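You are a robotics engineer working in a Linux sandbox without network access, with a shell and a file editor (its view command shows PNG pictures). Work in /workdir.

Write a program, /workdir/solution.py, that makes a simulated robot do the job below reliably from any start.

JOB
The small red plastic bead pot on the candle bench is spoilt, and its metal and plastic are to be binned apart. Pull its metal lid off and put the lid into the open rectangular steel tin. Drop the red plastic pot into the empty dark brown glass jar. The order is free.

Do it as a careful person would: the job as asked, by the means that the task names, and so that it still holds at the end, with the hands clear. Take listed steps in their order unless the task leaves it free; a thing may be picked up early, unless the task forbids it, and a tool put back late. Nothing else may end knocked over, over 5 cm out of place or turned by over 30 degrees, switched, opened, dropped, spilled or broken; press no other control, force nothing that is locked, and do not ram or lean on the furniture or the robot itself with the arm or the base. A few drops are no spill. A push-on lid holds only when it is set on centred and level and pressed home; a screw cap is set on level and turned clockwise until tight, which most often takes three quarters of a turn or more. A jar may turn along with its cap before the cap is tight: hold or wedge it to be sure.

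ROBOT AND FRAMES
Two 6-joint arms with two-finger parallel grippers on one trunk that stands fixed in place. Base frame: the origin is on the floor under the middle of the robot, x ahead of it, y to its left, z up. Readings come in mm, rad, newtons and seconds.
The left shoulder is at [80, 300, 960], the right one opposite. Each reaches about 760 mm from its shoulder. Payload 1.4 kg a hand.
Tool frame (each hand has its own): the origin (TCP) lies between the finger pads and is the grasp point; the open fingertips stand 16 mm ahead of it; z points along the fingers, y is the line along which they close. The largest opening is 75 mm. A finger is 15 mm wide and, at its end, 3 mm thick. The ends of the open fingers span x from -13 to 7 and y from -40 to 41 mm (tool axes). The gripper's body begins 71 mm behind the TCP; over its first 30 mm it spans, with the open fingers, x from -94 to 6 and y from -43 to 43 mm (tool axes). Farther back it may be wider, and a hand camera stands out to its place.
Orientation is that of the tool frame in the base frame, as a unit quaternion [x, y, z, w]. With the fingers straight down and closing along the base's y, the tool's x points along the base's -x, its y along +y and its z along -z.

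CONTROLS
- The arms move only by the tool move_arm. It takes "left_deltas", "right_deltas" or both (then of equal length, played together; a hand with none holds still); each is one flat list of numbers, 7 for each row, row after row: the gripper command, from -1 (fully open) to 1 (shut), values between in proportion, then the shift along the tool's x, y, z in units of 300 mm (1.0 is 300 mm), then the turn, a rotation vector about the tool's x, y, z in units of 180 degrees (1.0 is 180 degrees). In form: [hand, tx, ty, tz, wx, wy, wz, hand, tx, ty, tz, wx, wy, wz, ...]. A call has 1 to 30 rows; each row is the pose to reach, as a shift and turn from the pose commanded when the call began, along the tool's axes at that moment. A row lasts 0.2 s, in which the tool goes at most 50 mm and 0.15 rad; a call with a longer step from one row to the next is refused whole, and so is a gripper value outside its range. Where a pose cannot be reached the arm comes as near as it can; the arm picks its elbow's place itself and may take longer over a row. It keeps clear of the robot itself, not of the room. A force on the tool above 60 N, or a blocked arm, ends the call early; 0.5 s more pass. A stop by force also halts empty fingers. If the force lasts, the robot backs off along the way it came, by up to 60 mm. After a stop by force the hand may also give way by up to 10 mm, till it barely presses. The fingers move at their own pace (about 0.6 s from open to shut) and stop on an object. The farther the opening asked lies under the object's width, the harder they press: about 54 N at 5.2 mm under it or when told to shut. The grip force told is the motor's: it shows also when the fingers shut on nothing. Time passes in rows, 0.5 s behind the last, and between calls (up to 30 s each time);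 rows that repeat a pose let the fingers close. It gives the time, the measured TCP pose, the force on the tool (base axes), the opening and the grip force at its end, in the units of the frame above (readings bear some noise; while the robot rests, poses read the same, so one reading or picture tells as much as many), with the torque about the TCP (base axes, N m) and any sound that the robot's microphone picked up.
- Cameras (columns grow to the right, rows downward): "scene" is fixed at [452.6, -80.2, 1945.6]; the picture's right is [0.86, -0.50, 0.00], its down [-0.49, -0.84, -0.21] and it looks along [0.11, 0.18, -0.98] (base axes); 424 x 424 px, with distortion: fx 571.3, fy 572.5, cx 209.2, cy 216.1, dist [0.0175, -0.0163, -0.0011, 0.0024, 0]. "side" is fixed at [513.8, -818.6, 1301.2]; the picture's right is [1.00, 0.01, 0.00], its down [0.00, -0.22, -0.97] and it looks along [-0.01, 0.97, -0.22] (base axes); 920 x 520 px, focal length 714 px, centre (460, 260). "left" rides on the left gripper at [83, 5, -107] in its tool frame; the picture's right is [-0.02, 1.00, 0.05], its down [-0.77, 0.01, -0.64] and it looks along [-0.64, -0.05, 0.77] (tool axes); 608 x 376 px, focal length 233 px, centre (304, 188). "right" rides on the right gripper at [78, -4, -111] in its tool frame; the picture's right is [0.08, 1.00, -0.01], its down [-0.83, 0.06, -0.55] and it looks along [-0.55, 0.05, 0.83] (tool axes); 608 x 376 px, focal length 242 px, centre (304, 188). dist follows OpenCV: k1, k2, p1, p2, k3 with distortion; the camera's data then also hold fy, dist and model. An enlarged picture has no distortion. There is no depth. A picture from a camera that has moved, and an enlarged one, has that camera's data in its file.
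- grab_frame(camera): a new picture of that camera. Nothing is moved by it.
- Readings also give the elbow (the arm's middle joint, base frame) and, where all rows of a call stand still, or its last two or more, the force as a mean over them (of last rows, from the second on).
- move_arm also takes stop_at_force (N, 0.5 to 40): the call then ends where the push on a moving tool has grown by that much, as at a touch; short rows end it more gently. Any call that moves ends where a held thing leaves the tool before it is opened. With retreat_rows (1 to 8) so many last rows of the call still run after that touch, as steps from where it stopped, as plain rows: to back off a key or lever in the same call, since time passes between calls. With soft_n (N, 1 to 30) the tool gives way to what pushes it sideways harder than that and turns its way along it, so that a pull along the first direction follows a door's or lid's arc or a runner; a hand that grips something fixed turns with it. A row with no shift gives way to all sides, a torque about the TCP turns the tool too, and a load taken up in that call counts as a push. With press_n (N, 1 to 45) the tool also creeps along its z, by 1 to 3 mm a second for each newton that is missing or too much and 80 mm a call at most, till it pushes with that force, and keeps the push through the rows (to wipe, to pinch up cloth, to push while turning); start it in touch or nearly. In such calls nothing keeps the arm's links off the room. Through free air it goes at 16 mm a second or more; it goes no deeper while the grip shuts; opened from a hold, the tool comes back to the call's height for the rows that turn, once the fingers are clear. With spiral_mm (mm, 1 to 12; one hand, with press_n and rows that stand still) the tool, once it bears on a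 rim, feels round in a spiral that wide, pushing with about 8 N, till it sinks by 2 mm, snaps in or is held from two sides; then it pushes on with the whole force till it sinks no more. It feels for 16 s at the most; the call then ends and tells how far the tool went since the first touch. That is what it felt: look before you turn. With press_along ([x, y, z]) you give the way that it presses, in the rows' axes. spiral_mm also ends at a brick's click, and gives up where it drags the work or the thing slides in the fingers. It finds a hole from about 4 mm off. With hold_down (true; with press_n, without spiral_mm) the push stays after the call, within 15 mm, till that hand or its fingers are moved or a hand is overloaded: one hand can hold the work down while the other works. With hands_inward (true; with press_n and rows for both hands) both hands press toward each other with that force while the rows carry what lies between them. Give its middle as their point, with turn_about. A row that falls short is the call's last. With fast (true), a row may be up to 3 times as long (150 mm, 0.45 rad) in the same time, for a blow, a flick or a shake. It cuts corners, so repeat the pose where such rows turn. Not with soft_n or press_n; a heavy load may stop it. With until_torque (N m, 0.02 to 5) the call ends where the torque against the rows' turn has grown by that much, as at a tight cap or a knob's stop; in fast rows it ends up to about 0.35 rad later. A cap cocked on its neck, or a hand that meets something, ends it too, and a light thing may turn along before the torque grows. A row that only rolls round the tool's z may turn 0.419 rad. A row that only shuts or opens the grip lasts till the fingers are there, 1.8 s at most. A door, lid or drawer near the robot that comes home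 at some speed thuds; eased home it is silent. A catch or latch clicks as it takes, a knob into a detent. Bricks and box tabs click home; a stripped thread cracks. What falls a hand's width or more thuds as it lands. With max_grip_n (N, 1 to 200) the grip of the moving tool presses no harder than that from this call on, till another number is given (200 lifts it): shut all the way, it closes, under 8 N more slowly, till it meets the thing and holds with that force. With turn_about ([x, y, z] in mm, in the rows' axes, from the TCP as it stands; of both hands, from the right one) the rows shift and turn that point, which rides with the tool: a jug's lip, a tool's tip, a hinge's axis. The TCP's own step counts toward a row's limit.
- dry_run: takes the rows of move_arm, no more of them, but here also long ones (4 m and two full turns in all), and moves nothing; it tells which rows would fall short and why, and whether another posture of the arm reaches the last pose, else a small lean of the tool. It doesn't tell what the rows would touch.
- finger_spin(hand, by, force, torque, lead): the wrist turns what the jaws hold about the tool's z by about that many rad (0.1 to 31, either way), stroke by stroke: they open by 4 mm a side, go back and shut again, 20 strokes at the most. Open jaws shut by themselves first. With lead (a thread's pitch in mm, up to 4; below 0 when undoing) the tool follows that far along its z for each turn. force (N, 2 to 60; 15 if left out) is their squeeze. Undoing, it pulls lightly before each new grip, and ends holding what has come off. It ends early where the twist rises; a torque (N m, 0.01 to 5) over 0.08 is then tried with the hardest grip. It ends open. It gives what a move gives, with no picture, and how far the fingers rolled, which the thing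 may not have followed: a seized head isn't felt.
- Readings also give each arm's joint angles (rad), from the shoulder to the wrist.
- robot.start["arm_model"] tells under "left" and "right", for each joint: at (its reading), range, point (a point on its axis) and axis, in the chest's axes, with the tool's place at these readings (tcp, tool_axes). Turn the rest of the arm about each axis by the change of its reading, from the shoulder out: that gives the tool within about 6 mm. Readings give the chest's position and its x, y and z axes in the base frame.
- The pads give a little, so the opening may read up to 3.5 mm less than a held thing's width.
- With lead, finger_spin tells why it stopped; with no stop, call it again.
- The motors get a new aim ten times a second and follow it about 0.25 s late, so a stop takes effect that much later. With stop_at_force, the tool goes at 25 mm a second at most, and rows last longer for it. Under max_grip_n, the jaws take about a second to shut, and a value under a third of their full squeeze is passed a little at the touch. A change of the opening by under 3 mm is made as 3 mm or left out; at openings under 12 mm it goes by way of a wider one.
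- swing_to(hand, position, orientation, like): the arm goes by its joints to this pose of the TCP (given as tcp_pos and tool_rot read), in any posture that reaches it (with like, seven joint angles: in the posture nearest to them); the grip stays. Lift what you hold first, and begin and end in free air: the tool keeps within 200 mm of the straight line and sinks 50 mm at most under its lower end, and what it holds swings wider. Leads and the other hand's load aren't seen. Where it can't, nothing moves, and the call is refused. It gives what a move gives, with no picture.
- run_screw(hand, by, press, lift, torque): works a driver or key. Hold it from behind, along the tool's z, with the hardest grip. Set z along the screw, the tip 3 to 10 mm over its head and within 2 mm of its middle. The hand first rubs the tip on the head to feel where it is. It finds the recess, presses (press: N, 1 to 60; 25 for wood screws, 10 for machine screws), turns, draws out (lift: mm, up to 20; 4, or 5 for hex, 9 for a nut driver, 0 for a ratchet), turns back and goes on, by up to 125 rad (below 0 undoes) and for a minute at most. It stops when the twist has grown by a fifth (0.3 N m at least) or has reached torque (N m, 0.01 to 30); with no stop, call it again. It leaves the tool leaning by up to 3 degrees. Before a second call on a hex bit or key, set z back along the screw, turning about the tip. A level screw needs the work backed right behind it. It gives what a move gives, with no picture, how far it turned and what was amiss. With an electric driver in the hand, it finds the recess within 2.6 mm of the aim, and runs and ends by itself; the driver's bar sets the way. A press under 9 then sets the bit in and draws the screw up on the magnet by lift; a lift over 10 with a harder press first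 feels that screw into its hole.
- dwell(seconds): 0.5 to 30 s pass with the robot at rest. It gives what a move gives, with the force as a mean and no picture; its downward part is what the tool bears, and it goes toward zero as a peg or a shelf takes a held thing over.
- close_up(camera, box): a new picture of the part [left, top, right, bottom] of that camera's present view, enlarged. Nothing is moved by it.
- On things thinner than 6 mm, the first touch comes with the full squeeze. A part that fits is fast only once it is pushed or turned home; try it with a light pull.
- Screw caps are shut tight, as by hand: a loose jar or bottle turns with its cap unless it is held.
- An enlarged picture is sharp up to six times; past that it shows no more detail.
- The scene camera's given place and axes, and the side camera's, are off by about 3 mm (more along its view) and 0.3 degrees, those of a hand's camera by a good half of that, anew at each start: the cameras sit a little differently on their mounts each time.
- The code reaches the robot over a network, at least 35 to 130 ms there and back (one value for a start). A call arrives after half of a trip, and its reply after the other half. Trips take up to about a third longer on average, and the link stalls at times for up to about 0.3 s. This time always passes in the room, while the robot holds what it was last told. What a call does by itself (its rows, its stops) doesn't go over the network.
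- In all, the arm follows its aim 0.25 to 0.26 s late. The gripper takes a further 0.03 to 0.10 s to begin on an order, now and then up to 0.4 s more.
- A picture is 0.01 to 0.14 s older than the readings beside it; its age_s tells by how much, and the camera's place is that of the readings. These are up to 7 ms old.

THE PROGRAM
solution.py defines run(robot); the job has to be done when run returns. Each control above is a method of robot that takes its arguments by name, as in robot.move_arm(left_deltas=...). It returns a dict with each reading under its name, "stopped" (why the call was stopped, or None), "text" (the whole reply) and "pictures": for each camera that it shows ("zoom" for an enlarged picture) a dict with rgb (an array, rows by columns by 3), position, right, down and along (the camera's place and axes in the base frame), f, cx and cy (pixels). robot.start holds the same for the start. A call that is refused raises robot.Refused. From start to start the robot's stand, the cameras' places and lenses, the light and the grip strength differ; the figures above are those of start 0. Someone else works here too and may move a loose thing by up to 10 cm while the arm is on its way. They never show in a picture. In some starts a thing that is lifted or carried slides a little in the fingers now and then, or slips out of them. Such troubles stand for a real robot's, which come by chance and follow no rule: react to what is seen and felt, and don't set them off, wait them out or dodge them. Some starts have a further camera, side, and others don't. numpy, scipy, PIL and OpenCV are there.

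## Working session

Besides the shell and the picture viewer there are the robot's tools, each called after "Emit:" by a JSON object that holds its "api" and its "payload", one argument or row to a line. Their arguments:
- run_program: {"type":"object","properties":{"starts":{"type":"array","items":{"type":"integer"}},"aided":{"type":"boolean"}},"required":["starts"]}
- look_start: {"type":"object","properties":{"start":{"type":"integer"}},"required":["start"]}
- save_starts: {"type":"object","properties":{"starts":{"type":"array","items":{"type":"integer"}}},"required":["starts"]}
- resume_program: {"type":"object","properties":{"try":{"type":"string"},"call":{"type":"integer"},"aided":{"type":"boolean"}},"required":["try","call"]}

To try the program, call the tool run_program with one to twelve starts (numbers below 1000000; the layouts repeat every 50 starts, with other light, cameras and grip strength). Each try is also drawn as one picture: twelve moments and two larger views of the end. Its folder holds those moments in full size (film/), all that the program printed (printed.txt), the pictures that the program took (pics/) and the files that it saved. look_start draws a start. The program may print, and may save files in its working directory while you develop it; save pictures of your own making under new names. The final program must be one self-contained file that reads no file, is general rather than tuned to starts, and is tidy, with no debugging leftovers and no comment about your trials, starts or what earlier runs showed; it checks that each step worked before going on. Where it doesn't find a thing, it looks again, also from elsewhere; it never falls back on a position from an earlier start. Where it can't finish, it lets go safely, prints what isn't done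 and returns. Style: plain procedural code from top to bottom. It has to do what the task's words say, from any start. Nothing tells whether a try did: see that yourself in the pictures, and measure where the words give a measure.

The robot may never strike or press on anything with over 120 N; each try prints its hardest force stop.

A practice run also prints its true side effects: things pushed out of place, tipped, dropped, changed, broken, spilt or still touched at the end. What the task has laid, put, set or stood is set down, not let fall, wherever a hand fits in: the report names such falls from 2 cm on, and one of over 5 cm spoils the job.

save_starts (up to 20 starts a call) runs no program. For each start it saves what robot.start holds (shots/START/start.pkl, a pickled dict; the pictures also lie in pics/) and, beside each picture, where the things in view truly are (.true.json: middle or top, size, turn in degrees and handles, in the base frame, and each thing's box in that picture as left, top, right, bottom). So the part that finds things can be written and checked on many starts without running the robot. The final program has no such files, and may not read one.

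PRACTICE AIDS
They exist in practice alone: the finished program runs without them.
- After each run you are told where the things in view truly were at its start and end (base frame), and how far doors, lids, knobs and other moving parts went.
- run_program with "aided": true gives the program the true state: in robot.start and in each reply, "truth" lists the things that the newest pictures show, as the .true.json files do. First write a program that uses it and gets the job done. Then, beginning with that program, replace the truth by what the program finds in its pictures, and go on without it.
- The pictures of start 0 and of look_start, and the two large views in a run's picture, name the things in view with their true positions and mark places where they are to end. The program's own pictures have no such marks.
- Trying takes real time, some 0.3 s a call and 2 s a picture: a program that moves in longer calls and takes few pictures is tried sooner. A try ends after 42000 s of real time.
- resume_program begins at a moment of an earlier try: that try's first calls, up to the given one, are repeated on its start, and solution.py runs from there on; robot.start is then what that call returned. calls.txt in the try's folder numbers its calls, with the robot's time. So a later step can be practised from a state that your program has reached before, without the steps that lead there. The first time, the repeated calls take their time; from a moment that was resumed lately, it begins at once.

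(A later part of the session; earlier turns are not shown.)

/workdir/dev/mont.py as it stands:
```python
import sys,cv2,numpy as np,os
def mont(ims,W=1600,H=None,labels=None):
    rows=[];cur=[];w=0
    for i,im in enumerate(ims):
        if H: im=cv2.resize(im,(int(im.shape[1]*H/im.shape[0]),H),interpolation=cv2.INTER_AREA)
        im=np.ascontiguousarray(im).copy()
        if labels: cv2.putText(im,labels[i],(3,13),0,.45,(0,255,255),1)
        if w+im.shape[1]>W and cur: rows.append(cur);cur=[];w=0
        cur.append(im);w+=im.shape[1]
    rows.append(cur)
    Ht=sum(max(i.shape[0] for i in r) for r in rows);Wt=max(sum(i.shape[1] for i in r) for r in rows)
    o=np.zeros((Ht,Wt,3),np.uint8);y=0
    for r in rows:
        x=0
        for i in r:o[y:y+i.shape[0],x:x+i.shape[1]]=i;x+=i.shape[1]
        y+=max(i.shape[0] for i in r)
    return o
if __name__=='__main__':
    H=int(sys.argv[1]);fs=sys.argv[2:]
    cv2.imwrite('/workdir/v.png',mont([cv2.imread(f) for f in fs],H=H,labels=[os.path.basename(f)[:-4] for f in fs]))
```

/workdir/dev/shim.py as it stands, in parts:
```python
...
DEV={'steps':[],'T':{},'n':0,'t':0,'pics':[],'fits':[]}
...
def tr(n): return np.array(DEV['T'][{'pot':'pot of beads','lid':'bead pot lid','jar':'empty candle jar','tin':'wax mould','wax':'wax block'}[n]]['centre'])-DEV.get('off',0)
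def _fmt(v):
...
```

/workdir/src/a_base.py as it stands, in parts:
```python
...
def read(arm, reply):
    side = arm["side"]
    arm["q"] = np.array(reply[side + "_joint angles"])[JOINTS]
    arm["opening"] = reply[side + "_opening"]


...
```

```bash
cd /workdir && cat src/e_job.py; cat dev/shim.py; cat dev/mk.sh dev/log.sh
```

```text
# ---------------------------------------------------------------- handling

def hang(tilt):
    """How far the hand's camera hangs under the TCP."""
    return 110 * np.sin(np.radians(tilt)) - 100 * np.cos(np.radians(tilt))


def tilt_of(R):
    return np.degrees(np.arccos(np.clip(-R[2, 2], -1, 1)))


def outward(arm, p):
    """The heading from the arm's shoulder to a place."""
    return heading_of(p - arm["point"][0])


def reaches(arm, p, R):
    return solve(arm, p, R)[1] < 1


def least_tilt(arm, p, heading, tilt):
    """The least tilt, from the given one up, at which the arm reaches a place."""
    while tilt < 90 and not reaches(arm, p, tool_axes(heading, tilt)):
        tilt += 2
    return tilt


def go(arm, p, heading, tilt, pace=25):
    return move(arm, p, tool_axes(heading, least_tilt(arm, p, heading, tilt)), pace)


def rise(arm, bench, above):
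    """Lift the tool straight up until it is so far above the bench."""
    p, R = true_pose(arm)
    if p[2] < bench["height"] + above - 10:
        go(arm, np.r_[p[:2], bench["height"] + above], heading_of(R[:, 1]) - 90, tilt_of(R), 12)


def park(arm, bench):
    rise(arm, bench, 115)
    go(arm, place(bench, -50, 1.1 * arm["point"][0, 1], 120), 0, 35)


def holds(arm):
    return arm["width"] == 0 and arm["opening"] > 6


def take(arm, middle):
    """Shut the fingers on a thing and note how it sits in them. True if they hold something of its width."""
    p, R = true_pose(arm)
    arm["load"], arm["load tilt"] = (middle - p) @ R * [1, 0, 1], tilt_of(R)
    grip(arm, 0, max_grip_n=GRIP_FORCE)
    return 35 < arm["opening"] < 52


def pick_pose(arm, bench, middle, twist=0):
    """The tool's place, heading and tilt for taking a thing off the bench, or None if it is out of reach."""
    at_edge = inset(bench, middle) < EDGE_ZONE
    heading = outward(arm, middle) + twist
    if at_edge:
        heading = np.clip(heading, bench["heading"] - 30, bench["heading"] + 30)
    p = middle - 5 * level(heading) + 9 * UP
    tilt = least_tilt(arm, p, heading, LID_TILT)
    return (p, heading, tilt) if tilt < 90 and (at_edge or hang(tilt) < p[2] - bench["height"]) else None


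def pick_up(arm, bench, middle, twist, look):
    """Take a loose part off the bench, after a closer look at it. True if the hand then holds it."""
    heading = outward(arm, middle)
    arm["width"] = OPEN
    middle = look(arm, middle) if go(arm, middle - 100 * level(heading) + 100 * UP, heading, 40) else None
    pose = None if middle is None else pick_pose(arm, bench, middle, twist)
    if pose is None:
        return False
    p, heading, tilt = pose
    down = all(go(arm, p + above * UP, heading, tilt, pace) for above, pace in ((85, 25), (35, 12), (12, 6)))
    if not (down and settle(arm, p, tool_axes(heading, tilt), 4, 5) and take(arm, middle)):
        grip(arm, OPEN)
    rise(arm, bench, 100)
    return holds(arm)


def set_down(arm, bench, goal):
    """Set what the hand holds on the bench near its edge, with its middle at goal, and let go."""
    heading = np.clip(outward(arm, goal), bench["heading"] - 27, bench["heading"] + 27)
    p = goal - tool_axes(heading, arm["load tilt"]) @ arm["load"]
    for above, pace in ((max(true_pose(arm)[0][2] - p[2], 20), 20), (12, 10), (-3, 4)):
        go(arm, p + above * UP, heading, arm["load tilt"], pace)
    grip(arm, OPEN)
    park(arm, bench)


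def search(right, bench, look):
    """Look over the bench with the right hand's camera from one place after another, until look() finds something."""
    rise(right, bench, 110)
    for y, heading in ((-260, 0), (-120, 15), (-370, -8), (-380, 35)):
        go(right, place(bench, 30, y, 215), bench["heading"] + heading, 45)
        found = look()
        if found is not None:
            return found
    return None


# ---------------------------------------------------------------- getting the lid off

def sight(arm, middle, spread):
    """Look at the lidded pot and learn the arm's errors from it. False if it isn't within spread of its place."""
    seen = see_pot(arm, middle, spread)
    if seen is None or np.linalg.norm(seen[:3] - middle) > spread:
        return False
    learn(arm, seen, middle)
    return True


def face_pot(right, bench):
    """Find the lidded pot with the scene camera and the right hand's at once. Gives its middle or None."""
    robot = right["robot"]
    for heading in (35, 20, 50, 35):
        top = find_lid(robot, bench, bench["height"] + POT_HEIGHT + LID_HEIGHT)
        if top is not None:
            middle = top - (POT_HEIGHT / 2 + LID_HEIGHT) * UP
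            go(right, middle - 140 * level(heading) + 85 * UP, heading, 40)
            if see_ring(robot, top, LID_TOP_RADIUS, 4, detail, 0.55) is not None and sight(right, middle, 55):
                return middle
        park(right, bench)
    return None


def grip_lid(right, middle, heading):
    """Close the right hand on the lid of the standing pot, looking again as it comes nearer."""
    R = tool_axes(heading, least_tilt(right, middle + 70 * UP, heading, LID_TILT))
    lid = middle + (POT_HEIGHT + LID_HEIGHT) / 2 * UP
    grasp = lid - R @ LID_IN_HAND
    for offset, within in ((45 * UP - 25 * level(heading), 5), (22 * UP, 3), (0 * UP, 2)):
        if not (settle(right, grasp + offset, R, within, 5 * within) and sight(right, middle, 18)):
            return False
    off = abs((true_pose(right)[0] - grasp) @ R) > [2.5, 5, 2]
    return (not off.any() or settle(right, grasp, R, 2)) and take(right, lid)


def grip_pot(left, middle, heading):
    """Close the left hand low on the pot. The hand lies level, with its camera in front of the bench."""
    R = tool_axes(heading, POT_TILT)
    grasp = middle - R @ POT_IN_HAND
    ahead = level(heading)
    left["width"] = 66
    for back, above, tilt, spread in ((125, 85, 70, 55), (85, 78, 78, 18)):
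        if not (go(left, grasp - back * ahead + above * UP, heading, tilt) and sight(left, middle, spread)):
            return False
    if not (move(left, grasp - 65 * ahead + 14 * UP, R, 12) and move(left, grasp - 25 * ahead + 5 * UP, R, 10)):
        return False
    return settle(left, grasp, R, 2.5, 8) and take(left, middle)


def pull(left, right):
    """Pull the hands apart with a growing force until something gives. True if each then holds its part."""
    ramps = []
    for arm, sign in ((left, -1), (right, 1)):
        per_newton = sign * kinematics(arm, arm["q"])[2][2] / 1000 / STIFFNESS
        ramps.append((arm, [arm["aim"] + force * per_newton for force in range(35)]))
    gap = true_pose(right)[0][2] - true_pose(left)[0][2]
    for force in range(2, 35, 2):
        whole = play([(arm, aims[force - 1:force + 1]) for arm, aims in ramps])
        parted = true_pose(right)[0][2] - true_pose(left)[0][2] > gap + 18
        if parted or not (whole and holds(left) and holds(right)):
            break
    if whole:
        play([(arm, aims[force - 2::-2]) for arm, aims in (ramps[:1] if parted else ramps)])
    return parted and holds(left) and holds(right)


def take_apart(left, right, bench):
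    """One try at getting the lid into the right hand and the pot into the left.

    The left hand can take the pot only near the bench's edge, so a pot that stands elsewhere is first brought there.
    """
    middle = face_pot(right, bench)
    if middle is None:
        return False
    heading = bench["heading"] - 27
    handy = inset(bench, middle) < EDGE_ZONE and abs(middle[1] - bench["station"][1]) < 45
    if handy and grip_lid(right, middle, heading + 85):
        rest = true_pose(right)
        if grip_pot(left, middle, heading) and pull(left, right):
            return True
        grip(left, 66)
        move(left, true_pose(left)[0] - 70 * level(heading) + 10 * UP, pace=12)
        park(left, bench)
        if holds(right):
            move(right, *rest, 8)
    elif not handy and grip_lid(right, middle, outward(right, middle) + 10):
        rise(right, bench, 115)
        set_down(right, bench, bench["station"] + (POT_HEIGHT + LID_HEIGHT / 2) * UP)
        return False
    grip(right, OPEN)
    park(right, bench)
    return False


# ---------------------------------------------------------------- the pot into the jar

def face_jar(left, right, bench):
    """Bring the pot near the jar, with both hands' cameras looking at it. Gives the middle of its mouth or None."""
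    robot, height = left["robot"], bench["height"] + JAR_HEIGHT
    mouth = find_jar(robot, height)
    guess = bench["jar"] = bench["jar"] if mouth is None else mouth
    aside = place(bench, 70, bench["station"][1] - 170, 100)
    heading = outward(left, guess)
    rise(right, bench, 100)
    go(right, aside, heading_of(guess - aside) - 38, LID_TILT)
    rise(left, bench, 115)
    if not go(left, guess - 130 * level(heading) + 45 * UP, heading, 62):
        return None
    seen, mouth = see_jar(left, guess, 40), find_jar(robot, height)
    if seen is None or mouth is None:
        return None if seen is None else seen[:3]
    if np.linalg.norm(mouth - guess) > 20:
        return None
    learn(left, seen, mouth, 0.02)
    return mouth


def drop_pot(left, right, bench, mouth):
    """Centre the held pot over the jar's mouth and let it go, if the right hand's camera shows the jar unmoved."""
    jar = see_jar(right, mouth, 54, 0.3)
    belly = (mouth if jar is None else jar[:3]) - 0.6 * JAR_HEIGHT * UP
    before = watch(right, belly)
    heading = outward(left, mouth)
    upright = left["load tilt"] > POT_TILT - 3 and left["load"][0] < 0
    for tilt in range(68 if upright else 50, 92, 2):
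        R = tool_axes(heading, tilt)
        over = np.r_[(mouth - R @ left["load"])[:2], bench["height"] + max(hang(tilt) + 58, 122)]
        if reaches(left, over + 5 * level(heading), R):
            break
    for _ in range(4):
        settle(left, over, R, 2.5, 20)
        p, axes = true_pose(left)
        middle = p + axes @ left["load"]
        top = middle + POT_HEIGHT / 2 * axes @ tool_axes(0, left["load tilt"])[2]
        seen = see_ring(left["robot"], top, POT_RADIUS - 0.7, 14, redness, 0.4) if upright else None
        miss = (middle - mouth + (0 if seen is None else seen - top)) * [1, 1, 0]
        print('   miss', miss, tr('pot') - tr('jar') if DEV['T'] else '')
        if np.linalg.norm(miss) < 4:
            break
        over = np.r_[(p - miss)[:2], over[2]]
    if np.linalg.norm(miss) < 12 and watch(right, belly) @ before > 0.7:
        grip(left, 62)


def pot_on_sight_line(arm, bench, guess):
    """The point nearest to a guess on the line along which a hand's camera sees the bare pot, or None."""
    view = corrected(arm, picture(arm["robot"], arm["side"]))
    seen = see_bare_pot(view, bench)
    if seen is None:
        return None
    line = unit(seen - view["position"])
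    middle = view["position"] + line * ((guess - view["position"]) @ line)
    return middle if np.linalg.norm(middle - guess) < 25 else None


def fetch_pot(left, right, bench, twist):
    """Find the bare pot on the bench and take it with the left hand, or have the right one bring it within its reach."""
    robot = left["robot"]
    park(right, bench)
    middle = see_bare_pot(picture(robot, "scene"), bench)
    if middle is None:
        middle = search(right, bench, lambda: see_bare_pot(corrected(right, picture(robot, "right")), bench))
        park(right, bench)
    able = [] if middle is None else [arm for arm in (left, right) if pick_pose(arm, bench, middle, twist)]
    if able and pick_up(able[0], bench, middle, twist, lambda arm, guess: pot_on_sight_line(arm, bench, guess)):
        if holds(right):
            set_down(right, bench, bench["station"] + POT_RADIUS * UP)


def bin_pot(left, right, bench):
    """Get the pot into the jar. If it is lost while the right hand holds the lid, it is left for later."""
    for twist in (0, 0, 15, -15, 0, 25):
        if not holds(left):
            if holds(right):
                return False
            fetch_pot(left, right, bench, twist)
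        if holds(left):
            mouth = face_jar(left, right, bench)
            if mouth is not None and holds(left):
                drop_pot(left, right, bench, mouth)
            back = place(bench, 60, true_pose(left)[0][1] + 40, 135)
            go(left, back, outward(left, back), 62)
        if not holds(left):
            park(left, bench)
            if pot_in_jar(left["robot"], bench):
                return True
    if holds(left):
        set_down(left, bench, bench["station"] + POT_HEIGHT / 2 * UP)
    return False


# ---------------------------------------------------------------- the lid into the tin

def find_tin(right, bench):
    return search(right, bench, lambda: see_tin(right, place(bench, 190, -250, TIN_HEIGHT), 280))


def find_loose_lid(right, bench):
    """The middle of the lid if it lies on the bench, or None."""
    lid = search(right, bench, lambda: see_lid(right, place(bench, 150, -220, LID_HEIGHT), 330))
    return None if lid is None else lid[:3] - LID_HEIGHT / 2 * UP


def lid_from_near(right, guess):
    lid = see_lid(right, guess + LID_HEIGHT / 2 * UP, 45)
    return None if lid is None else lid[:3] - LID_HEIGHT / 2 * UP


def tin_pose(right, tin):
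    """The lowest place in the tin at which the fingers can still open, with the hand's heading and tilt."""
    quarters = round((outward(right, tin[:3]) - tin[5]) / 90)
    heading, half = tin[5] + 90 * quarters, TIN_HALF[quarters % 2]
    for tilt in range(LID_TILT, 70, 2):
        sin, cos = np.sin(np.radians(tilt)), np.cos(np.radians(tilt))
        depth = min(21 * cos - 9.6 * sin, TIN_HEIGHT - hang(tilt) - 8)
        behind = max((depth * sin + 10) / cos, 18)
        for along in ((behind - 30) / 2, behind + 9 - half):
            p = tin[:3] + along * level(heading) - depth * UP
            if reaches(right, p, tool_axes(heading, tilt)):
                return p, heading, tilt
    return p, heading, tilt


def face_tin(right, bench, back, above):
    """Look at the tin from so far short of it and above it, and note where it is. False if it isn't there."""
    p, heading, tilt = tin_pose(right, bench["tin"])
    tilt = max(tilt, 50)
    go(right, np.r_[p[:2], bench["tin"][2] + above + hang(tilt) / 2] - back * level(heading), heading, tilt)
    bench["tin"] = see_tin(right, bench["tin"][:3], 45)
    return bench["tin"] is not None


def put_lid(right, bench):
    """Lower the held lid into the tin and let it go. True if it left the fingers there."""
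    if not (face_tin(right, bench, 90, 80) and face_tin(right, bench, 30, 55) and holds(right)):
        return False
    tin = bench["tin"]
    p, heading, tilt = tin_pose(right, tin)
    for above in (34, 17, 7, 0):
        if true_pose(right)[0][2] > p[2] + above + 2:
            go(right, p + above * UP, heading, tilt, 5 + above / 4)
    inside = np.linalg.norm(true_pose(right)[0] - p) < 10
    for above in (4, 8, 12, 16) if inside else ():
        grip(right, 51)
        grip(right, 0)
        if not holds(right):
            break
        go(right, p + above * UP, heading, tilt, 5)
    rise(right, bench, 100)
    if not inside or holds(right):
        return False
    return not face_tin(right, bench, 60, 80) or np.linalg.norm(bench["tin"][:3] - tin[:3]) < 25


def bin_lid(right, bench):
    """Get the lid into the tin, picking it up again if it is lost on the way."""
    for twist in (0, 0, 15, -15, 0, 25):
        if not holds(right):
            right["width"] = OPEN
            middle = find_loose_lid(right, bench)
            if middle is None:
                break
            pick_up(right, bench, middle, twist, lid_from_near)
        if holds(right) and bench["tin"] is None:
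            bench["tin"] = find_tin(right, bench)
        if holds(right) and bench["tin"] is not None and put_lid(right, bench):
            return True
    if holds(right):
        set_down(right, bench, place(bench, 45, bench["station"][1] - 90, LID_HEIGHT))
    return False


# ---------------------------------------------------------------- the job

def run(robot):
    left, right = make_arm(robot, "left"), make_arm(robot, "right")
    bench = find_bench(robot)
    for arm in (left, right):
        find_mount(arm)
        move(arm, true_pose(arm)[0] + [-10, 0, 105])
        anchor(arm)
    for outwards in (0, 70, 70):
        if bench is None:
            move(left, true_pose(left)[0] + [-outwards / 2, outwards, 0])
            move(right, true_pose(right)[0] + [-outwards / 2, -outwards, 0])
            bench = find_bench(robot)
    if bench is None:
        print("Not done: the pot and the jar were not found.")
        return

    face_pot(right, bench)
    bench["tin"] = find_tin(right, bench)
    for _ in range(6):
        if take_apart(left, right, bench):
            break
        if see_bare_pot(picture(robot, "scene"), bench) is not None and find_loose_lid(right, bench) is not None:
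            break
    else:
        park(right, bench)
        print("Not done: the lid is not off the pot, and neither is binned.")
        return

    pot_binned = bin_pot(left, right, bench)
    lid_binned = bin_lid(right, bench)
    pot_binned = pot_binned or bin_pot(left, right, bench)
    park(right, bench)
    if not pot_binned:
        print("Not done: the pot was not seen in the jar.")
    if not lid_binned:
        print("Not done: the lid is not known to be in the tin.")
    if pot_binned and lid_binned:
        print("Done: the lid is in the tin and the pot is in the jar.")
# ---- dev shim
import pickle as _pk, sys as _sys, traceback as _tb, contextlib as _cl, time as _tm
np.set_printoptions(precision=1,suppress=True,linewidth=170)
TRACE=['move','settle','anchor','grip','learn','see_pot','see_jar','see_tin','see_ring','find_mount','see_lid','see_bare_pot','pick_pose','drop_pot','set_down','fetch_pot']
STEPS=['find_bench','face_pot','find_tin','grip_lid','grip_pot','pull','face_jar','face_tin','put_lid','pick_up','find_loose_lid','pot_in_jar']
TRACE+=STEPS
def _side(robot,P):
    if 'side' in robot.start['pictures']: enlarged(robot,'side',robot.start['pictures']['side'],P,90)
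DEV={'steps':[],'T':{},'n':0,'t':0,'pics':[],'fits':[]}
class _Wrap:
    def __init__(s,r): s._r=r; s.start=r.start; s.Refused=r.Refused; _upd(r.start)
    def __getattr__(s,n):
        f=getattr(s._r,n)
        def g(**k):
            try: r=f(**k)
            except s._r.Refused as e: print('   !! refused',n,e);DEV['steps'].append('refused!');raise
            DEV['n']+=1;_upd(r);DEV['last']=r
            if 't' in r: DEV['t']=r['t'];DEV['r']=r
            for c,p in r['pictures'].items(): DEV['pics'].append((DEV['n'],k.get('camera'),c,_sys._getframe(2).f_code.co_name,{a:b for a,b in p.items() if a!='rgb'},dict(DEV['T'])))
            if n=='move_arm':
                for l in r['text'].split('\n'):
                    if not l.startswith(('t:','left_','right_','chest','truth')) and 'joints allow' not in l: print('   !!',DEV['n'],l[:300]);DEV['steps']+=[] if 'heard' in l else [l[:40]+'!']
            return r
        return g
def _upd(r):
    t=r.get('truth') or []
    if isinstance(t,dict): t=t['things']
    for x in t: DEV['T'][x['name']]=x
def tr(n): return np.array(DEV['T'][{'pot':'pot of beads','lid':'bead pot lid','jar':'empty candle jar','tin':'wax mould','wax':'wax block'}[n]]['centre'])-DEV.get('off',0)
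def _fmt(v):
    if isinstance(v,dict): return v.get('side','{}')
    if isinstance(v,np.ndarray):
        if v.shape==(3,3): return 'h%.0f/t%.0f/r%.0f'%(np.degrees(np.arctan2(-v[0,1],v[1,1])),np.degrees(np.arctan2(-v[2,0],-v[2,2])),np.degrees(np.arcsin(v[2,1])))
        return ' '.join(str(v).split()) if v.size<12 else 'arr'
    if isinstance(v,(tuple,list)): return '('+', '.join(_fmt(a) for a in v[:8])+')'
    if isinstance(v,(float,np.floating)): return '%.2f'%v
    if callable(v) or isinstance(v,_Wrap): return '.'
    return str(v)
def _trace(name):
    f=globals()[name]
    def g(*a,**k):
        if name=='grip' and a[1]>40 and DEV['T']:
            _side(a[0]['robot'],true_pose(a[0])[0]);print('   pot-jar',tr('pot')-tr('jar'),'lid-tin',tr('lid')-tr('tin') if 'wax mould' in DEV['T'] else '')
        r=f(*a,**k);x=''
        if name in('move','grip','settle'):
            p,R=true_pose(a[0]);x='at %s %s open %s'%(_fmt(p-(a[1] if name!='grip' else 0)),_fmt(R),a[0]['opening'])
        if name=='grip' and DEV['T']: x+=' pot %s lid %s'%(_fmt((tr('pot')-p)@R),_fmt((tr('lid')-p)@R));_side(a[0]['robot'],p)
        if name=='see_ring': x=str(DEV.get('ring')).replace('np.float64','')
        if name in('see_pot','see_jar'): x=_fmt(DEV.get('round'))
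        if name=='pot_in_jar': x=_fmt(DEV.get('red'))
        if name in('see_tin','see_lid'): x=_fmt(DEV.get('tin'))
        if name=='find_bench' and r: x=' '.join(k+' '+_fmt(v) for k,v in r.items())
        if name=='find_bench' and r and DEV['T']: DEV['off']=tr('pot')-r['pot'];x+=' off '+_fmt(DEV['off'])
        if name in STEPS: DEV['steps'].append(name+('' if r is not None and r is not False and r is not np.False_ else '!'))
        if name=='learn': x=_fmt(np.r_[np.degrees(a[0]['error'][:6]),a[0]['error'][6:]])
        if name=='find_mount': x=_fmt(a[0]['mount'])
        print('%d t%.0f'%(DEV['n'],DEV['t']),name,*[_fmt(v) for v in a],'->',_fmt(r),x)
        return r
    globals()[name]=g
_fe=fit_edges
def fit_edges(view,image,shape,*a,**k):
    r=_fe(view,image,shape,*a,**k)
    im=np.ascontiguousarray(view['rgb'][...,::-1]).copy()
    for u in np.clip(np.nan_to_num(project(view,shape(r[0])[0])),-99,9999): cv2.circle(im,(int(u[0]),int(u[1])),1,(0,255,0),-1)
    cv2.putText(im,'%.2f'%r[1],(3,im.shape[0]-6),0,.7,(0,255,255),2)
    if DEV.get('save',True): cv2.imwrite('fit_%03d_%s.jpg'%(DEV['n'],_sys._getframe(1).f_code.co_name),im)
    DEV['im']=im
    return r
_co=corrected
def corrected(arm,view):
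    v=_co(arm,view);DEV.setdefault('views',{})[DEV['n']]={a:b for a,b in v.items() if a!='rgb'};return v
_fo=follow
def follow(arm,path):
    d=dict(side=arm['side'],q0=arm['q'],aim0=arm['aim'],path=np.array(path),drag=arm['drag'],n0=DEV['n'])
    r=_fo(arm,path);d.update(q=arm['q'],aim=arm['aim'],n=DEV['n'],by=_sys._getframe(1).f_code.co_name);DEV.setdefault('log',[]).append(d);return r
_run=run
def run(robot):
    for n in TRACE:
        if n in globals(): _trace(n)
    with open('out.txt','w') as fo,_cl.redirect_stdout(fo):
        try: _run(_Wrap(robot))
        except Exception: _tb.print_exc(file=fo)
    _pk.dump(DEV['pics'],open('pics.pkl','wb'));_pk.dump(DEV.get('log'),open('log.pkl','wb'));_pk.dump(DEV.get('views'),open('views.pkl','wb'))
    print(*[s for s in DEV['steps'] if s[-1]=='!' or s.startswith('pick')],*[l[:90] for l in open('out.txt') if l.startswith(('Not','Trace','Done'))])
cd /workdir; cat src/*.py dev/shim.py > solution.py; python -m pyflakes solution.py 2>/dev/null; python -c "import ast;ast.parse(open('solution.py').read())"
# usage: log.sh run from to
sed -e 's/ F \[[^]]*\]//; s/-> True at/~/; s/-> None//; s/\.0 / /g; s/\. / /g; s/\.\]/]/g; s/\[ /[/g; s/ \]/]/g; s/ right/ R/; s/ left/ L/; s/\/r-*0//g' /workdir/runs/$1/out.txt | grep -v ' learn ' | sed -E 's/([0-9]{2,})\.[0-9] /\1 /g; s/([0-9]{2,})\.[0-9]\]/\1]/g' | awk -v a=${2:-0} -v b=${3:-9999} '{if($1 ~ /^[0-9]+$/) n=$1; if(n>=a && n<=b) print}'
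```

```bash
cd /workdir && python - <<'E'
s=open('dev/shim.py').read()
s=s.replace("""        if name=='find_bench' and r and DEV['T']: DEV['off']=tr('pot')-r['pot'];x+=' off '+_fmt(DEV['off'])
""","""        if name=='face_pot' and r is not None and DEV['T'] and 'off' not in DEV: DEV['off']=tr('pot')-r;x+=' off '+_fmt(DEV['off'])
""")
open('dev/shim.py','w').write(s)
E
sh dev/mk.sh; cat dev/pv.py
```

```text
# usage: pv.py H run n n ...  (fit overlay if there is one, else raw picture of call n); 'run' may be repeated
import sys,glob,pickle,cv2,os
sys.path.insert(0,'/workdir/dev');from mont import mont
H=int(sys.argv[1]);ims=[];lab=[]
for a in sys.argv[2:]:
    if '_' in a:
        d='/workdir/runs/'+a;P=pickle.load(open(d+'/pics.pkl','rb'));F=[f for f in sorted(glob.glob(d+'/pics/*.png')) if not os.path.basename(f).startswith('000')];M={p[0]:(f,p[1]) for p,f in zip(P,F)};tag=a.split('start')[1];continue
    ns=[n for n in M if M[n][1]=='side'] if a=='side' else [sorted(M)[int(a)]] if a[0]=='-' else [int(a.rstrip('r'))]
    for n in ns:
        g=glob.glob(d+'/fit_%03d_*'%n);im=cv2.imread(g[0] if g and a[-1]!='r' else M[n][0])
        ims.append(im[::-1,::-1] if M[n][1] in('left','right') else im);lab.append('%s:%d'%(tag,n))
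cv2.imwrite('/workdir/v.png',mont(ims,H=H,labels=lab))
```

Emit:
{"api": "run_program", "payload": {
  "starts": [11,16,27,14],
  "aided": true
}}

```text
start 11: the program ran to its end; ended at 102 s after 104 calls; force stops 0; side effects: none; picture: runs/016_start11/film.png
truly, at the start (base frame, mm): pot of beads middle [528.0, -138.0, 922.0], turned -19.0 degrees; empty candle jar middle [742.0, 5.0, 940.0], turned 4.0 degrees; grimy ring middle [569.0, -369.0, 904.0], turned 48.0 degrees; bead pot lid middle [528.0, -138.0, 947.0], turned -19.0 degrees; wax block middle [591.0, 106.0, 926.0], turned -87.0 degrees; wax mould middle [679.0, -290.0, 927.0], turned -7.0 degrees; wax blocks drawer middle [658.0, -124.0, 686.0], slid to 0.0 (shut 0.0, open 400.0); wicks drawer middle [722.0, 409.0, 686.0], slid to 0.0 (shut 0.0, open 400.0); ultrasonic cleaner start key middle [738.0, -545.0, 934.0], slid to -0.0 (shut 0.0, open 2.0); wax melter tap middle [791.0, 367.0, 1085.0], turned to 0.0 degrees (shut 0.0, open 90.0)
truly, at the end (base frame, mm): pot of beads middle [741.0, 21.0, 928.0], turned -22.0 degrees; empty candle jar middle [737.0, 6.0, 940.0], turned 5.0 degrees; grimy ring middle [569.0, -369.0, 904.0], turned 48.0 degrees; wax block middle [591.0, 106.0, 926.0], turned -87.0 degrees; bead pot lid middle [669.0, -292.0, 911.0], turned -76.0 degrees; wax mould middle [678.0, -292.0, 927.0], turned -6.0 degrees; wax melter tap middle [791.0, 367.0, 1085.0], turned to 0.0 degrees (shut 0.0, open 90.0); wax melter temperature dial middle [837.0, 329.0, 992.0], turned to 0.0 degrees (shut 0.0, open 180.0); ultrasonic cleaner start key middle [738.0, -545.0, 934.0], slid to -0.0 (shut 0.0, open 2.0); wax melter middle [884.0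, 384.0, 1037.0], turned -97.0 degrees
truly, parts that move: wax blocks drawer slides from 0 (shut) to 400 (open) mm: 0 at the start, 0 to 0 on the way, 0 at the end; wicks drawer slides from 0 (shut) to 400 (open) mm: 0 at the start, 0 to 0 on the way, 0 at the end; ultrasonic cleaner start key slides from 0 (shut) to 2 (open) mm: -0 at the start, -0 to -0 on the way, -0 at the end; wax melter tap turns from 0 (shut) to 90 (open) degrees: 0 at the start, 0 to 0 on the way, 0 at the end; wax melter temperature dial turns from 0 (shut) to 180 (open) degrees: 0 at the start, 0 to 0 on the way, 0 at the end; wax melter lid turns from 0 (shut) to 100 (open) degrees: -0 at the start, -0 to -0 on the way, -0 at the end; scent oils drawer slides from 0 (shut) to 400 (open) mm: 0 at the start, 0 to 0 on the way, 0 at the end
Done: the lid is in the tin and the pot is in the jar.

start 16: the program ran to its end; ended at 104 s after 115 calls; force stops 0; side effects: none; picture: runs/016_start16/film.png
truly, at the start (base frame, mm): pot of beads middle [556.0, -139.0, 929.0], turned -8.0 degrees; empty candle jar middle [722.0, 35.0, 948.0], turned -7.0 degrees; grimy ring middle [616.0, -366.0, 912.0], turned -2.0 degrees; bead pot lid middle [556.0, -139.0, 954.0], turned -8.0 degrees; wax block middle [630.0, 95.0, 931.0], turned -107.0 degrees; wax mould middle [726.0, -289.0, 934.0], turned -17.0 degrees; wicks drawer middle [658.0, 437.0, 694.0], slid to 0.0 (shut 0.0, open 400.0); wax blocks drawer middle [682.0, -99.0, 694.0], slid to 0.0 (shut 0.0, open 400.0); wax melter tap middle [734.0, 407.0, 1093.0], turned to 0.0 degrees (shut 0.0, open 90.0)
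truly, at the end (base frame, mm): pot of beads middle [717.0, 39.0, 937.0], turned 41.0 degrees; empty candle jar middle [721.0, 35.0, 948.0], turned -7.0 degrees; grimy ring middle [616.0, -366.0, 912.0], turned -2.0 degrees; bead pot lid middle [701.0, -292.0, 918.0], turned -80.0 degrees; wax mould middle [723.0, -292.0, 934.0], turned -14.0 degrees; wax melter tap middle [734.0, 407.0, 1093.0], turned to 0.0 degrees (shut 0.0, open 90.0); wax block middle [630.0, 95.0, 931.0], turned -107.0 degrees; ultrasonic cleaner start key middle [831.0, -501.0, 941.0], slid to -0.0 (shut 0.0, open 2.0); wax melter middle [822.0, 439.0, 1044.0], turned -87.0 degrees
truly, parts that move: wicks drawer slides from 0 (shut) to 400 (open) mm: 0 at the start, 0 to 0 on the way, 0 at the end; wax blocks drawer slides from 0 (shut) to 400 (open) mm: 0 at the start, 0 to 0 on the way, 0 at the end; wax melter tap turns from 0 (shut) to 90 (open) degrees: 0 at the start, 0 to 0 on the way, 0 at the end; ultrasonic cleaner start key slides from 0 (shut) to 2 (open) mm: -0 at the start, -0 to -0 on the way, -0 at the end; wax melter temperature dial turns from 0 (shut) to 180 (open) degrees: 0 at the start, 0 to 0 on the way, 0 at the end; scent oils drawer slides from 0 (shut) to 400 (open) mm: 0 at the start, 0 to 0 on the way, 0 at the end
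Done: the lid is in the tin and the pot is in the jar.

start 27: the program ran to its end; ended at 102 s after 107 calls; force stops 0; side effects: none; picture: runs/016_start27/film.png
truly, at the start (base frame, mm): pot of beads middle [524.0, -215.0, 914.0], turned 0.0 degrees; empty candle jar middle [721.0, -61.0, 933.0], turned -7.0 degrees; bead pot lid middle [524.0, -215.0, 939.0], turned 0.0 degrees; grimy ring middle [543.0, -485.0, 897.0], turned -32.0 degrees; wax mould middle [649.0, -369.0, 919.0], turned 9.0 degrees; wax block middle [591.0, 69.0, 917.0], turned -68.0 degrees; wax blocks drawer middle [655.0, -193.0, 679.0], slid to 0.0 (shut 0.0, open 400.0); wicks drawer middle [720.0, 340.0, 679.0], slid to 0.0 (shut 0.0, open 400.0); wax melter tap middle [790.0, 298.0, 1078.0], turned to 0.0 degrees (shut 0.0, open 90.0)
truly, at the end (base frame, mm): pot of beads middle [716.0, -77.0, 920.0], turned -46.0 degrees; empty candle jar middle [725.0, -62.0, 933.0], turned -10.0 degrees; grimy ring middle [543.0, -485.0, 897.0], turned -32.0 degrees; bead pot lid middle [629.0, -371.0, 903.0], turned -41.0 degrees; wax mould middle [648.0, -369.0, 919.0], turned 8.0 degrees; wax block middle [591.0, 69.0, 917.0], turned -68.0 degrees; wax melter tap middle [790.0, 298.0, 1078.0], turned to 0.0 degrees (shut 0.0, open 90.0); wax melter temperature dial middle [835.0, 260.0, 984.0], turned to 0.0 degrees (shut 0.0, open 180.0); wicks drawer middle [720.0, 340.0, 679.0], slid to 0.0 (shut 0.0, open 400.0); wax blocks drawer middle [655.0, -193.0, 679.0], slid to 0.0 (shut 0.0, open 400.0); wax melter middle [882.0, 315.0, 1029.0], turned -97.0 degrees; ultrasonic cleaner start key middle [735.0, -614.0, 926.0], slid to -0.0 (shut 0.0, open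 2.0)
truly, parts that move: wax blocks drawer slides from 0 (shut) to 400 (open) mm: 0 at the start, 0 to 0 on the way, 0 at the end; wicks drawer slides from 0 (shut) to 400 (open) mm: 0 at the start, 0 to 0 on the way, 0 at the end; wax melter tap turns from 0 (shut) to 90 (open) degrees: 0 at the start, 0 to 0 on the way, 0 at the end; ultrasonic cleaner start key slides from 0 (shut) to 2 (open) mm: -0 at the start, -0 to -0 on the way, -0 at the end; wax melter temperature dial turns from 0 (shut) to 180 (open) degrees: 0 at the start, 0 to 0 on the way, 0 at the end; wax melter lid turns from 0 (shut) to 100 (open) degrees: -0 at the start, -0 to -0 on the way, -0 at the end; scent oils drawer slides from 0 (shut) to 400 (open) mm: 0 at the start, 0 to 0 on the way, 0 at the end
Done: the lid is in the tin and the pot is in the jar.

start 14: the program ran to its end; ended at 129 s after 123 calls; force stops 0; side effects: none; picture: runs/016_start14/film.png
truly, at the start (base frame, mm): pot of beads middle [548.0, -126.0, 913.0], turned 14.0 degrees; empty candle jar middle [713.0, 40.0, 931.0], turned -14.0 degrees; wax block middle [595.0, 192.0, 914.0], turned -111.0 degrees; bead pot lid middle [548.0, -126.0, 938.0], turned 14.0 degrees; grimy ring middle [650.0, -419.0, 896.0], turned 56.0 degrees; wax mould middle [688.0, -249.0, 918.0], turned -12.0 degrees; wicks drawer middle [651.0, 446.0, 677.0], slid to 0.0 (shut 0.0, open 400.0); wax melter tap middle [725.0, 415.0, 1076.0], turned to 0.0 degrees (shut 0.0, open 90.0); wax blocks drawer middle [663.0, -90.0, 677.0], slid to 0.0 (shut 0.0, open 400.0); wax melter temperature dial middle [776.0, 384.0, 983.0], turned to 0.0 degrees (shut 0.0, open 180.0)
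truly, at the end (base frame, mm): pot of beads middle [718.0, 54.0, 919.0], turned 34.0 degrees; empty candle jar middle [710.0, 42.0, 931.0], turned -7.0 degrees; bead pot lid middle [564.0, -264.0, 898.0], turned -15.0 degrees; wax block middle [595.0, 192.0, 914.0], turned -111.0 degrees; grimy ring middle [650.0, -419.0, 896.0], turned 56.0 degrees; wax mould middle [688.0, -249.0, 918.0], turned -12.0 degrees; wax melter tap middle [725.0, 415.0, 1076.0], turned to 0.0 degrees (shut 0.0, open 90.0); wax melter temperature dial middle [776.0, 384.0, 983.0], turned to 0.0 degrees (shut 0.0, open 180.0); ultrasonic cleaner start key middle [803.0, -495.0, 925.0], slid to -0.0 (shut 0.0, open 2.0); wicks drawer middle [651.0, 446.0, 677.0], slid to 0.0 (shut 0.0, open 400.0)
truly, parts that move: wicks drawer slides from 0 (shut) to 400 (open) mm: 0 at the start, 0 to 0 on the way, 0 at the end; wax melter tap turns from 0 (shut) to 90 (open) degrees: 0 at the start, 0 to 0 on the way, 0 at the end; wax blocks drawer slides from 0 (shut) to 400 (open) mm: 0 at the start, 0 to 0 on the way, 0 at the end; wax melter temperature dial turns from 0 (shut) to 180 (open) degrees: 0 at the start, 0 to 0 on the way, 0 at the end; ultrasonic cleaner start key slides from 0 (shut) to 2 (open) mm: -0 at the start, -0 to -0 on the way, -0 at the end
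stopped in row 10 (right hand): the held! stopped in row 7 (left hand): the held t! pot_in_jar! pick_up find_loose_lid! Not done: the lid is not known to be in the tin.
```

```bash
cd /workdir && sh dev/log.sh 016_start14 30 130
```

```text
30 t26 move R [545 -129 962] h60/t35 15 ~ [0.5 -2.2 1.4] h60/t35 open 75.0
30 t26 settle R [545 -129 962] h60/t35 3 15 ~ [0.5 -2.2 1.4] h60/t35 open 75.0
32 t26 see_pot R [547 -125 906] 18 -> [548 -123 904 0.8 -0.1] (0.51, 0.79)
33 t28 move R [545 -129 940] h60/t35 10 ~ [-0.7 -0.8 -1.1] h60/t35 open 75.0
33 t28 settle R [545 -129 940] h60/t35 2 10 ~ [-0.7 -0.8 -1.1] h60/t35 open 75.0
35 t28 see_pot R [547 -125 906] 18 -> [547 -125 905 0.3 -0.3] (0.50, 0.88)
37 t30 grip R 0  at [544 -129 939] h60/t35 open 44 pot [13 -0.4 30] lid [-0.6 -0.3 10]
37 t30 grip_lid R [547 -125 906] 59.50 -> True 
38 t35 move L [426 -67 981] h-26/t70 25 ~ [-0.7 0.6 -2.8] h-25/t69 open 65.9
40 t35 see_pot L [547 -125 906] 55 -> [538 -140 938 -3.5 2.2] (0.68, 0.69)
41 t37 move L [462 -84 974] h-26/t78 25 ~ [1.3 -0.5 -2.1] h-25/t78 open 65.9
43 t37 see_pot L [547 -125 906] 18 -> [547 -120 906 -1.2 0.2] (0.70, 0.85)
44 t39 move L [480 -93 910] h-26/t87 12 ~ [-0.4 1.1 0.5] h-25/t87 open 65.9
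45 t41 move L [516 -110 901] h-26/t87 10 ~ [-1.6 -0.8 2.7] h-25/t87 open 65.9
46 t43 move L [539 -121 896] h-26/t87 8 ~ [-1.2 -1.3 1.7] h-26/t87 open 65.9
46 t43 settle L [539 -121 896] h-26/t87 2.50 8 ~ [-1.2 -1.3 1.7] h-26/t87 open 65.9
48 t44 grip L 0  at [539 -122 898] h-26/t87 open 42 pot [-8.4 -1 13] lid [-33 -0.9 12]
48 t44 grip_pot L [547 -125 906] -25.50 -> True 
   !! 52 heard: pop
53 t50 pull L R -> True 
55 t50 see_ring  [717 45 963] 32.00 20  0.55 0.01 -> [713 42 963] (np.float32(0.67), (0.68))
56 t52 move R [550 -126 986] h60/t38 12 ~ [-0.7 -1.8 -3.4] h60/t37 open 44.5
   !! 57 stopped in row 10 (right hand): the held thing L the tool; the commanded pose is now the measured one
58 t56 anchor R  
58 t56 move R [558 -290 986] h27/t35 25 -> False at [-0.3 0.8 -0.4] h27/t35 open 0.0
   !! 59 stopped in row 7 (left hand): the held thing L the tool; the commanded pose is now the measured one
60 t60 anchor L  
60 t60 move L [540 -123 1001] h-26/t89 12 -> False at [-1.7 1.7 -23] h-26/t90 open 0.0
61 t62 move L [592 89 1008] h-22/t62 25 ~ [2.8 0.6 1.5] h-22/t63 open 0.0
63 t62 see_jar L [713 42 963] 40 -> [716 44 960 -1.2 -0.7] (1.00, 0.94)
65 t62 see_ring  [720 45 963] 32.00 20  0.55 0.01 -> [713 42 963] (np.float32(0.7), (0.67))
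65 t62 face_jar L R {} -> [713 42 963] 
66 t65 move L [537 130 1021] h-20/t62 25 ~ [1.2 1.3 1.6] h-19/t62 open 0.0
67 t67 move L [422 328 1006] h-0/t35 25 ~ [-0.8 1 0.2] h-0/t35 open 0.0
69 t67 see_ring  [720 45 963] 32.00 20  0.55 0.01 -> [713 42 963] (np.float32(0.73), (0.67))
70 t67 pot_in_jar  {} -> False 0.00
71 t69 move R [558 -289 1001] h27/t35 12 ~ [-0.1 0 -0.6] h27/t35 open 0.0
72 t71 move R [439 -331 1006] h-0/t35 25 ~ [0.9 0.6 1.4] h0/t35 open 0.0
73 t71 see_bare_pot {} {} -> [568 -119 907] 
73 t71 pick_pose L {} [568 -119 907] 0 -> ([564 -116 916], -39.57, 47) 
73 t71 pick_pose R {} [568 -119 907] 0 -> ([563 -121 916], 19.54, 35) 
74 t76 move L [490 -56 1007] h-40/t40 25 ~ [-1.6 -1.5 -0.2] h-39/t40 open 74.9
75 t76 see_bare_pot {} {} -> [563 -121 907] 
75 t76 pick_pose L {} [564 -122 906] 0 -> ([560 -119 915], -39.95, 47) 
76 t77 move L [560 -119 1000] h-40/t55 25 ~ [2.2 0.4 1.5] h-40/t55 open 74.9
77 t79 move L [560 -119 950] h-40/t49 12 ~ [-3.1 -1 -1.3] h-40/t49 open 74.9
78 t81 move L [560 -119 927] h-40/t47 6 ~ [2.2 -2.2 4] h-40/t48 open 74.9
79 t82 move L [560 -119 915] h-40/t47 5 ~ [-2 1.6 -7.6] h-40/t46 open 74.9
82 t86 settle L [560 -119 915] h-40/t47 4 5 ~ [1.2 0.1 1.6] h-40/t48 open 74.9
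84 t87 grip L 0  at [560 -119 917] h-40/t47 open 42 pot [5.1 2.5 11] lid [-44 -107 88]
85 t90 move L [560 -119 986] h-40/t53 12 ~ [-2.4 2.2 -11] h-40/t51 open 42.8
85 t90 pick_up L {} [568 -119 907] 0  -> True 
85 t90 fetch_pot L R {} 0  
87 t90 see_ring  [720 45 963] 32.00 20  0.55 0.01 -> [715 43 963] (np.float32(0.73), (0.74))
88 t92 move R [558 -290 986] h27/t35 25 ~ [-1.4 0.6 0.3] h27/t35 open 0.0
89 t94 move L [557 -117 1001] h-40/t53 12 ~ [-1.8 1.6 -3.3] h-40/t53 open 42.8
90 t96 move L [593 90 1008] h-21/t62 25 ~ [-3.8 0.5 -4.9] h-21/t61 open 42.8
92 t96 see_jar L [715 43 963] 40 -> [715 41 964 1.6 -2.1] (0.99, 0.67)
94 t96 see_ring  [720 45 963] 32.00 20  0.55 0.01 -> [713 42 963] (np.float32(0.68), (0.67))
94 t96 face_jar L R {} -> [713 42 963] 
96 t96 see_jar R [713 42 963] 54 0.30 -> [722 65 939 3.6 5.5] (0.89, 0.53)
98 t100 move L [706 44 1008] h-22/t68 20 ~ [0.2 1 -5.6] h-22/t67 open 42.8
100 t102 settle L [706 44 1008] h-22/t68 2.50 20 ~ [0.4 -0.4 1.6] h-22/t68 open 42.8
   miss [0.3 -0.5  0] [6 -1 79]
   pot-jar [6 -1 79] lid-tin [-124  -15  -20]
104 t104 grip L 62  at [707 44 1012] h-22/t68 open 61 pot [90 14 43] lid [120 -337 31]
104 t104 drop_pot L R {} [713 42 963]  
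105 t106 move L [538 85 1021] h-24/t62 25 ~ [1.9 2 6] h-24/t63 open 61.8
106 t109 move L [422 328 1006] h-0/t35 25 ~ [1.2 -2.2 1.8] h-0/t36 open 61.8
108 t109 see_ring  [546 -327 963] 32.00 20  0.55 0.01  (np.float32(0.33), (0.55))
109 t109 see_ring  [708 33 963] 32.00 20  0.55 0.01 -> [712 45 963] (np.float32(0.73), (0.79))
110 t109 pot_in_jar  {} -> True 0.23
111 t112 move R [517 -259 1101] h1/t45 25 ~ [2.9 -2.2 -3.4] h2/t45 open 75.0
113 t112 see_lid R [636 -215 896] 330  (0.54, 0.61)
114 t115 move R [513 -119 1101] h16/t45 25 ~ [0.9 2.1 0.4] h16/t45 open 75.0
116 t115 see_lid R [636 -215 896] 330  (0.58, 0.56)
117 t120 move R [520 -369 1101] h-7/t45 25 ~ [-1.1 1.5 -2.3] h-6/t45 open 75.0
119 t120 see_lid R [636 -215 896] 330  (0.61, 0.59)
120 t124 move R [520 -378 1101] h36/t45 25 ~ [-0.4 0.7 0.5] h36/t45 open 75.0
122 t124 see_lid R [636 -215 896] 330  (0.71, 0.63)
122 t124 find_loose_lid R {}  
123 t129 move R [439 -331 1006] h-0/t35 25 ~ [3.2 -1.6 3.4] h-0/t35 open 75.0
Not done: the lid is not known to be in the tin.
```

View /workdir/runs/016_start14/film.png

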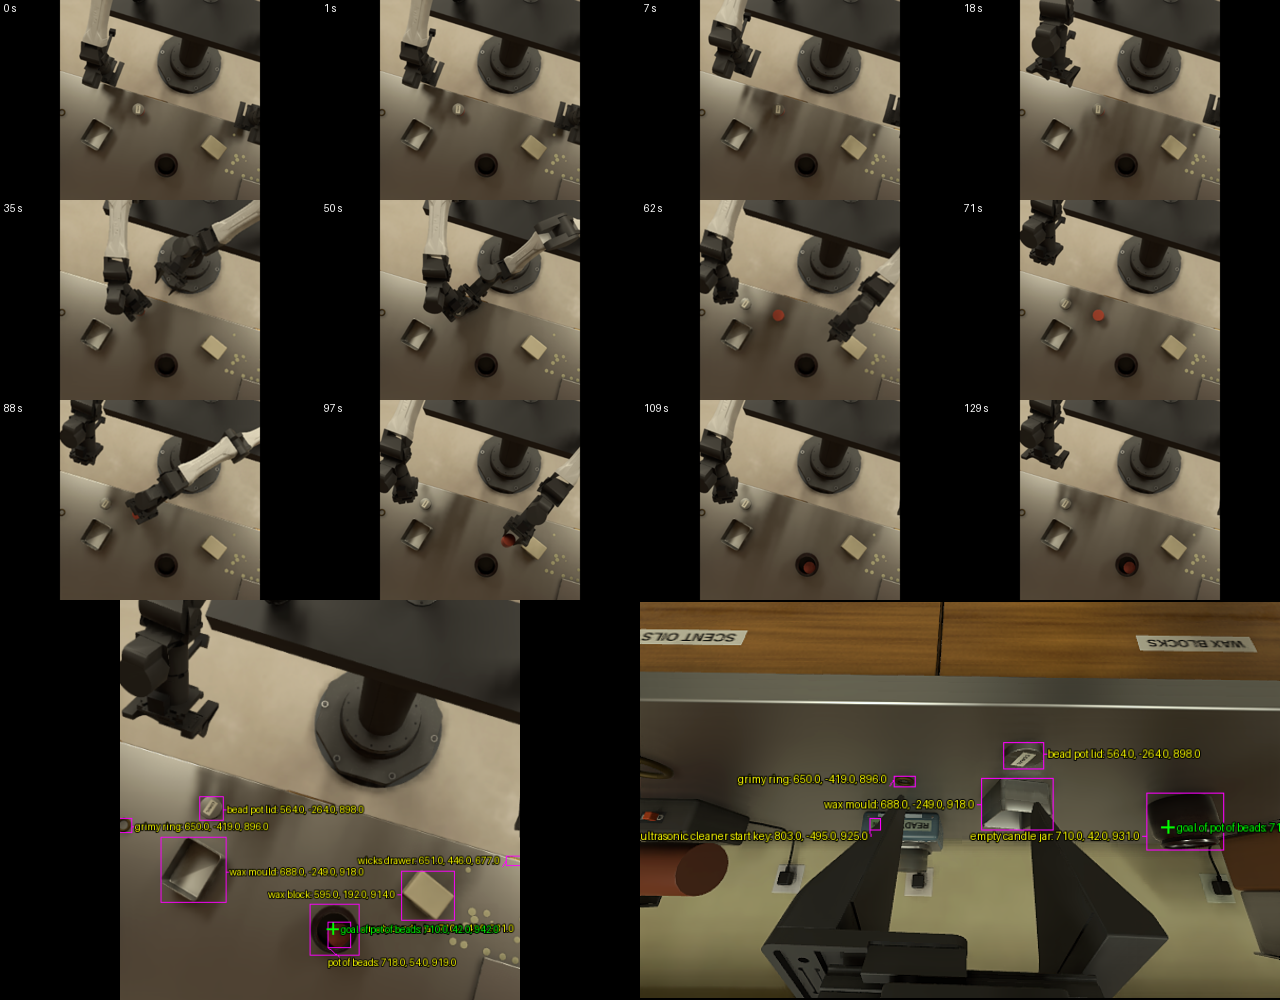

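```bash
cd /workdir && python dev/pv.py 376 016_start14 112r 113 115r 116 121r 122; cat dev/t10.py; cat dev/lib.py
```

```text
# bias of the tin fit against truth, using lid-in-hand independent measure: pose relative to the learnt frame
exec(open('dev/lib.py').read())
def pics(r):
    P=pickle.load(open(r+'/pics.pkl','rb'));V=pickle.load(open(r+'/views.pkl','rb'))
    F=[f for f in sorted(glob.glob(r+'/pics/*.png')) if not os.path.basename(f).startswith('000')]
    return [(p[0],p[1],p[3],dict(V.get(p[0],p[4]),rgb=cv2.imread(f)[...,::-1]),p[5]) for p,f in zip(P,F)]
if __name__=='__main__':
  ims=[]
  for r,n,x in(('014_start6',97,[677,-200,933,.3,2.5,-9.8]),('014_start16',126,[731,-285,953,.6,2,-16.5]),('014_start21',99,[631,-313,935,.4,2.4,1])):
    v=[p for p in pics('runs/'+r) if p[0]==n][0][3]
    x,sh=fit_edges(v,shades(v),lambda x:tin_shape(v,x),x,[30,30,30,10,10,15],[2,1.5,1,.7])
    im=cv2.resize(np.ascontiguousarray(v['rgb'][...,::-1]),None,fx=2,fy=2,interpolation=cv2.INTER_CUBIC)
    for u in project(v,tin_shape(v,x)[0])*2: cv2.circle(im,(int(u[0]),int(u[1])),1,(0,255,0),-1)
    ims.append(im[::-1,::-1][60:640,260:940])
  show(ims,H=500,W=1900)
import pickle,json,glob,sys,os,time
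sys.path.insert(0,'/workdir/dev')
from mont import mont
for f in sorted(glob.glob('/workdir/src/*.py')): exec(open(f).read())
np.set_printoptions(precision=1,suppress=True,linewidth=170)
NM={'pot':'pot of beads','lid':'bead pot lid','jar':'empty candle jar','tin':'wax mould','wax':'wax block','ring':'grimy ring','drawer':'wax blocks drawer'}
def load(s):
    S=pickle.load(open(f'/workdir/shots/{s}/start.pkl','rb'));T={}
    for f in glob.glob(f'/workdir/shots/{s}/pics/*.true.json'):
        t=json.load(open(f))
        if isinstance(t,dict): t=t['things']
        for x in t:T[x['name']]=x
    for k,v in NM.items():
        if v in T:T[k]=T[v]
    return S,T
def show(ims,**k): cv2.imwrite('/workdir/v.png',mont(ims,**k))
S9=[53,57,21,19,12,39,27,5,23,10,47,35]
def loadD(s):
    D=pickle.load(open(f'/workdir/runs/009_start{s}/D.pkl','rb'));T=D['T']
    for k,v in NM.items():
        if v in T:T[k]=T[v]
    return D,T
DEV={}
```

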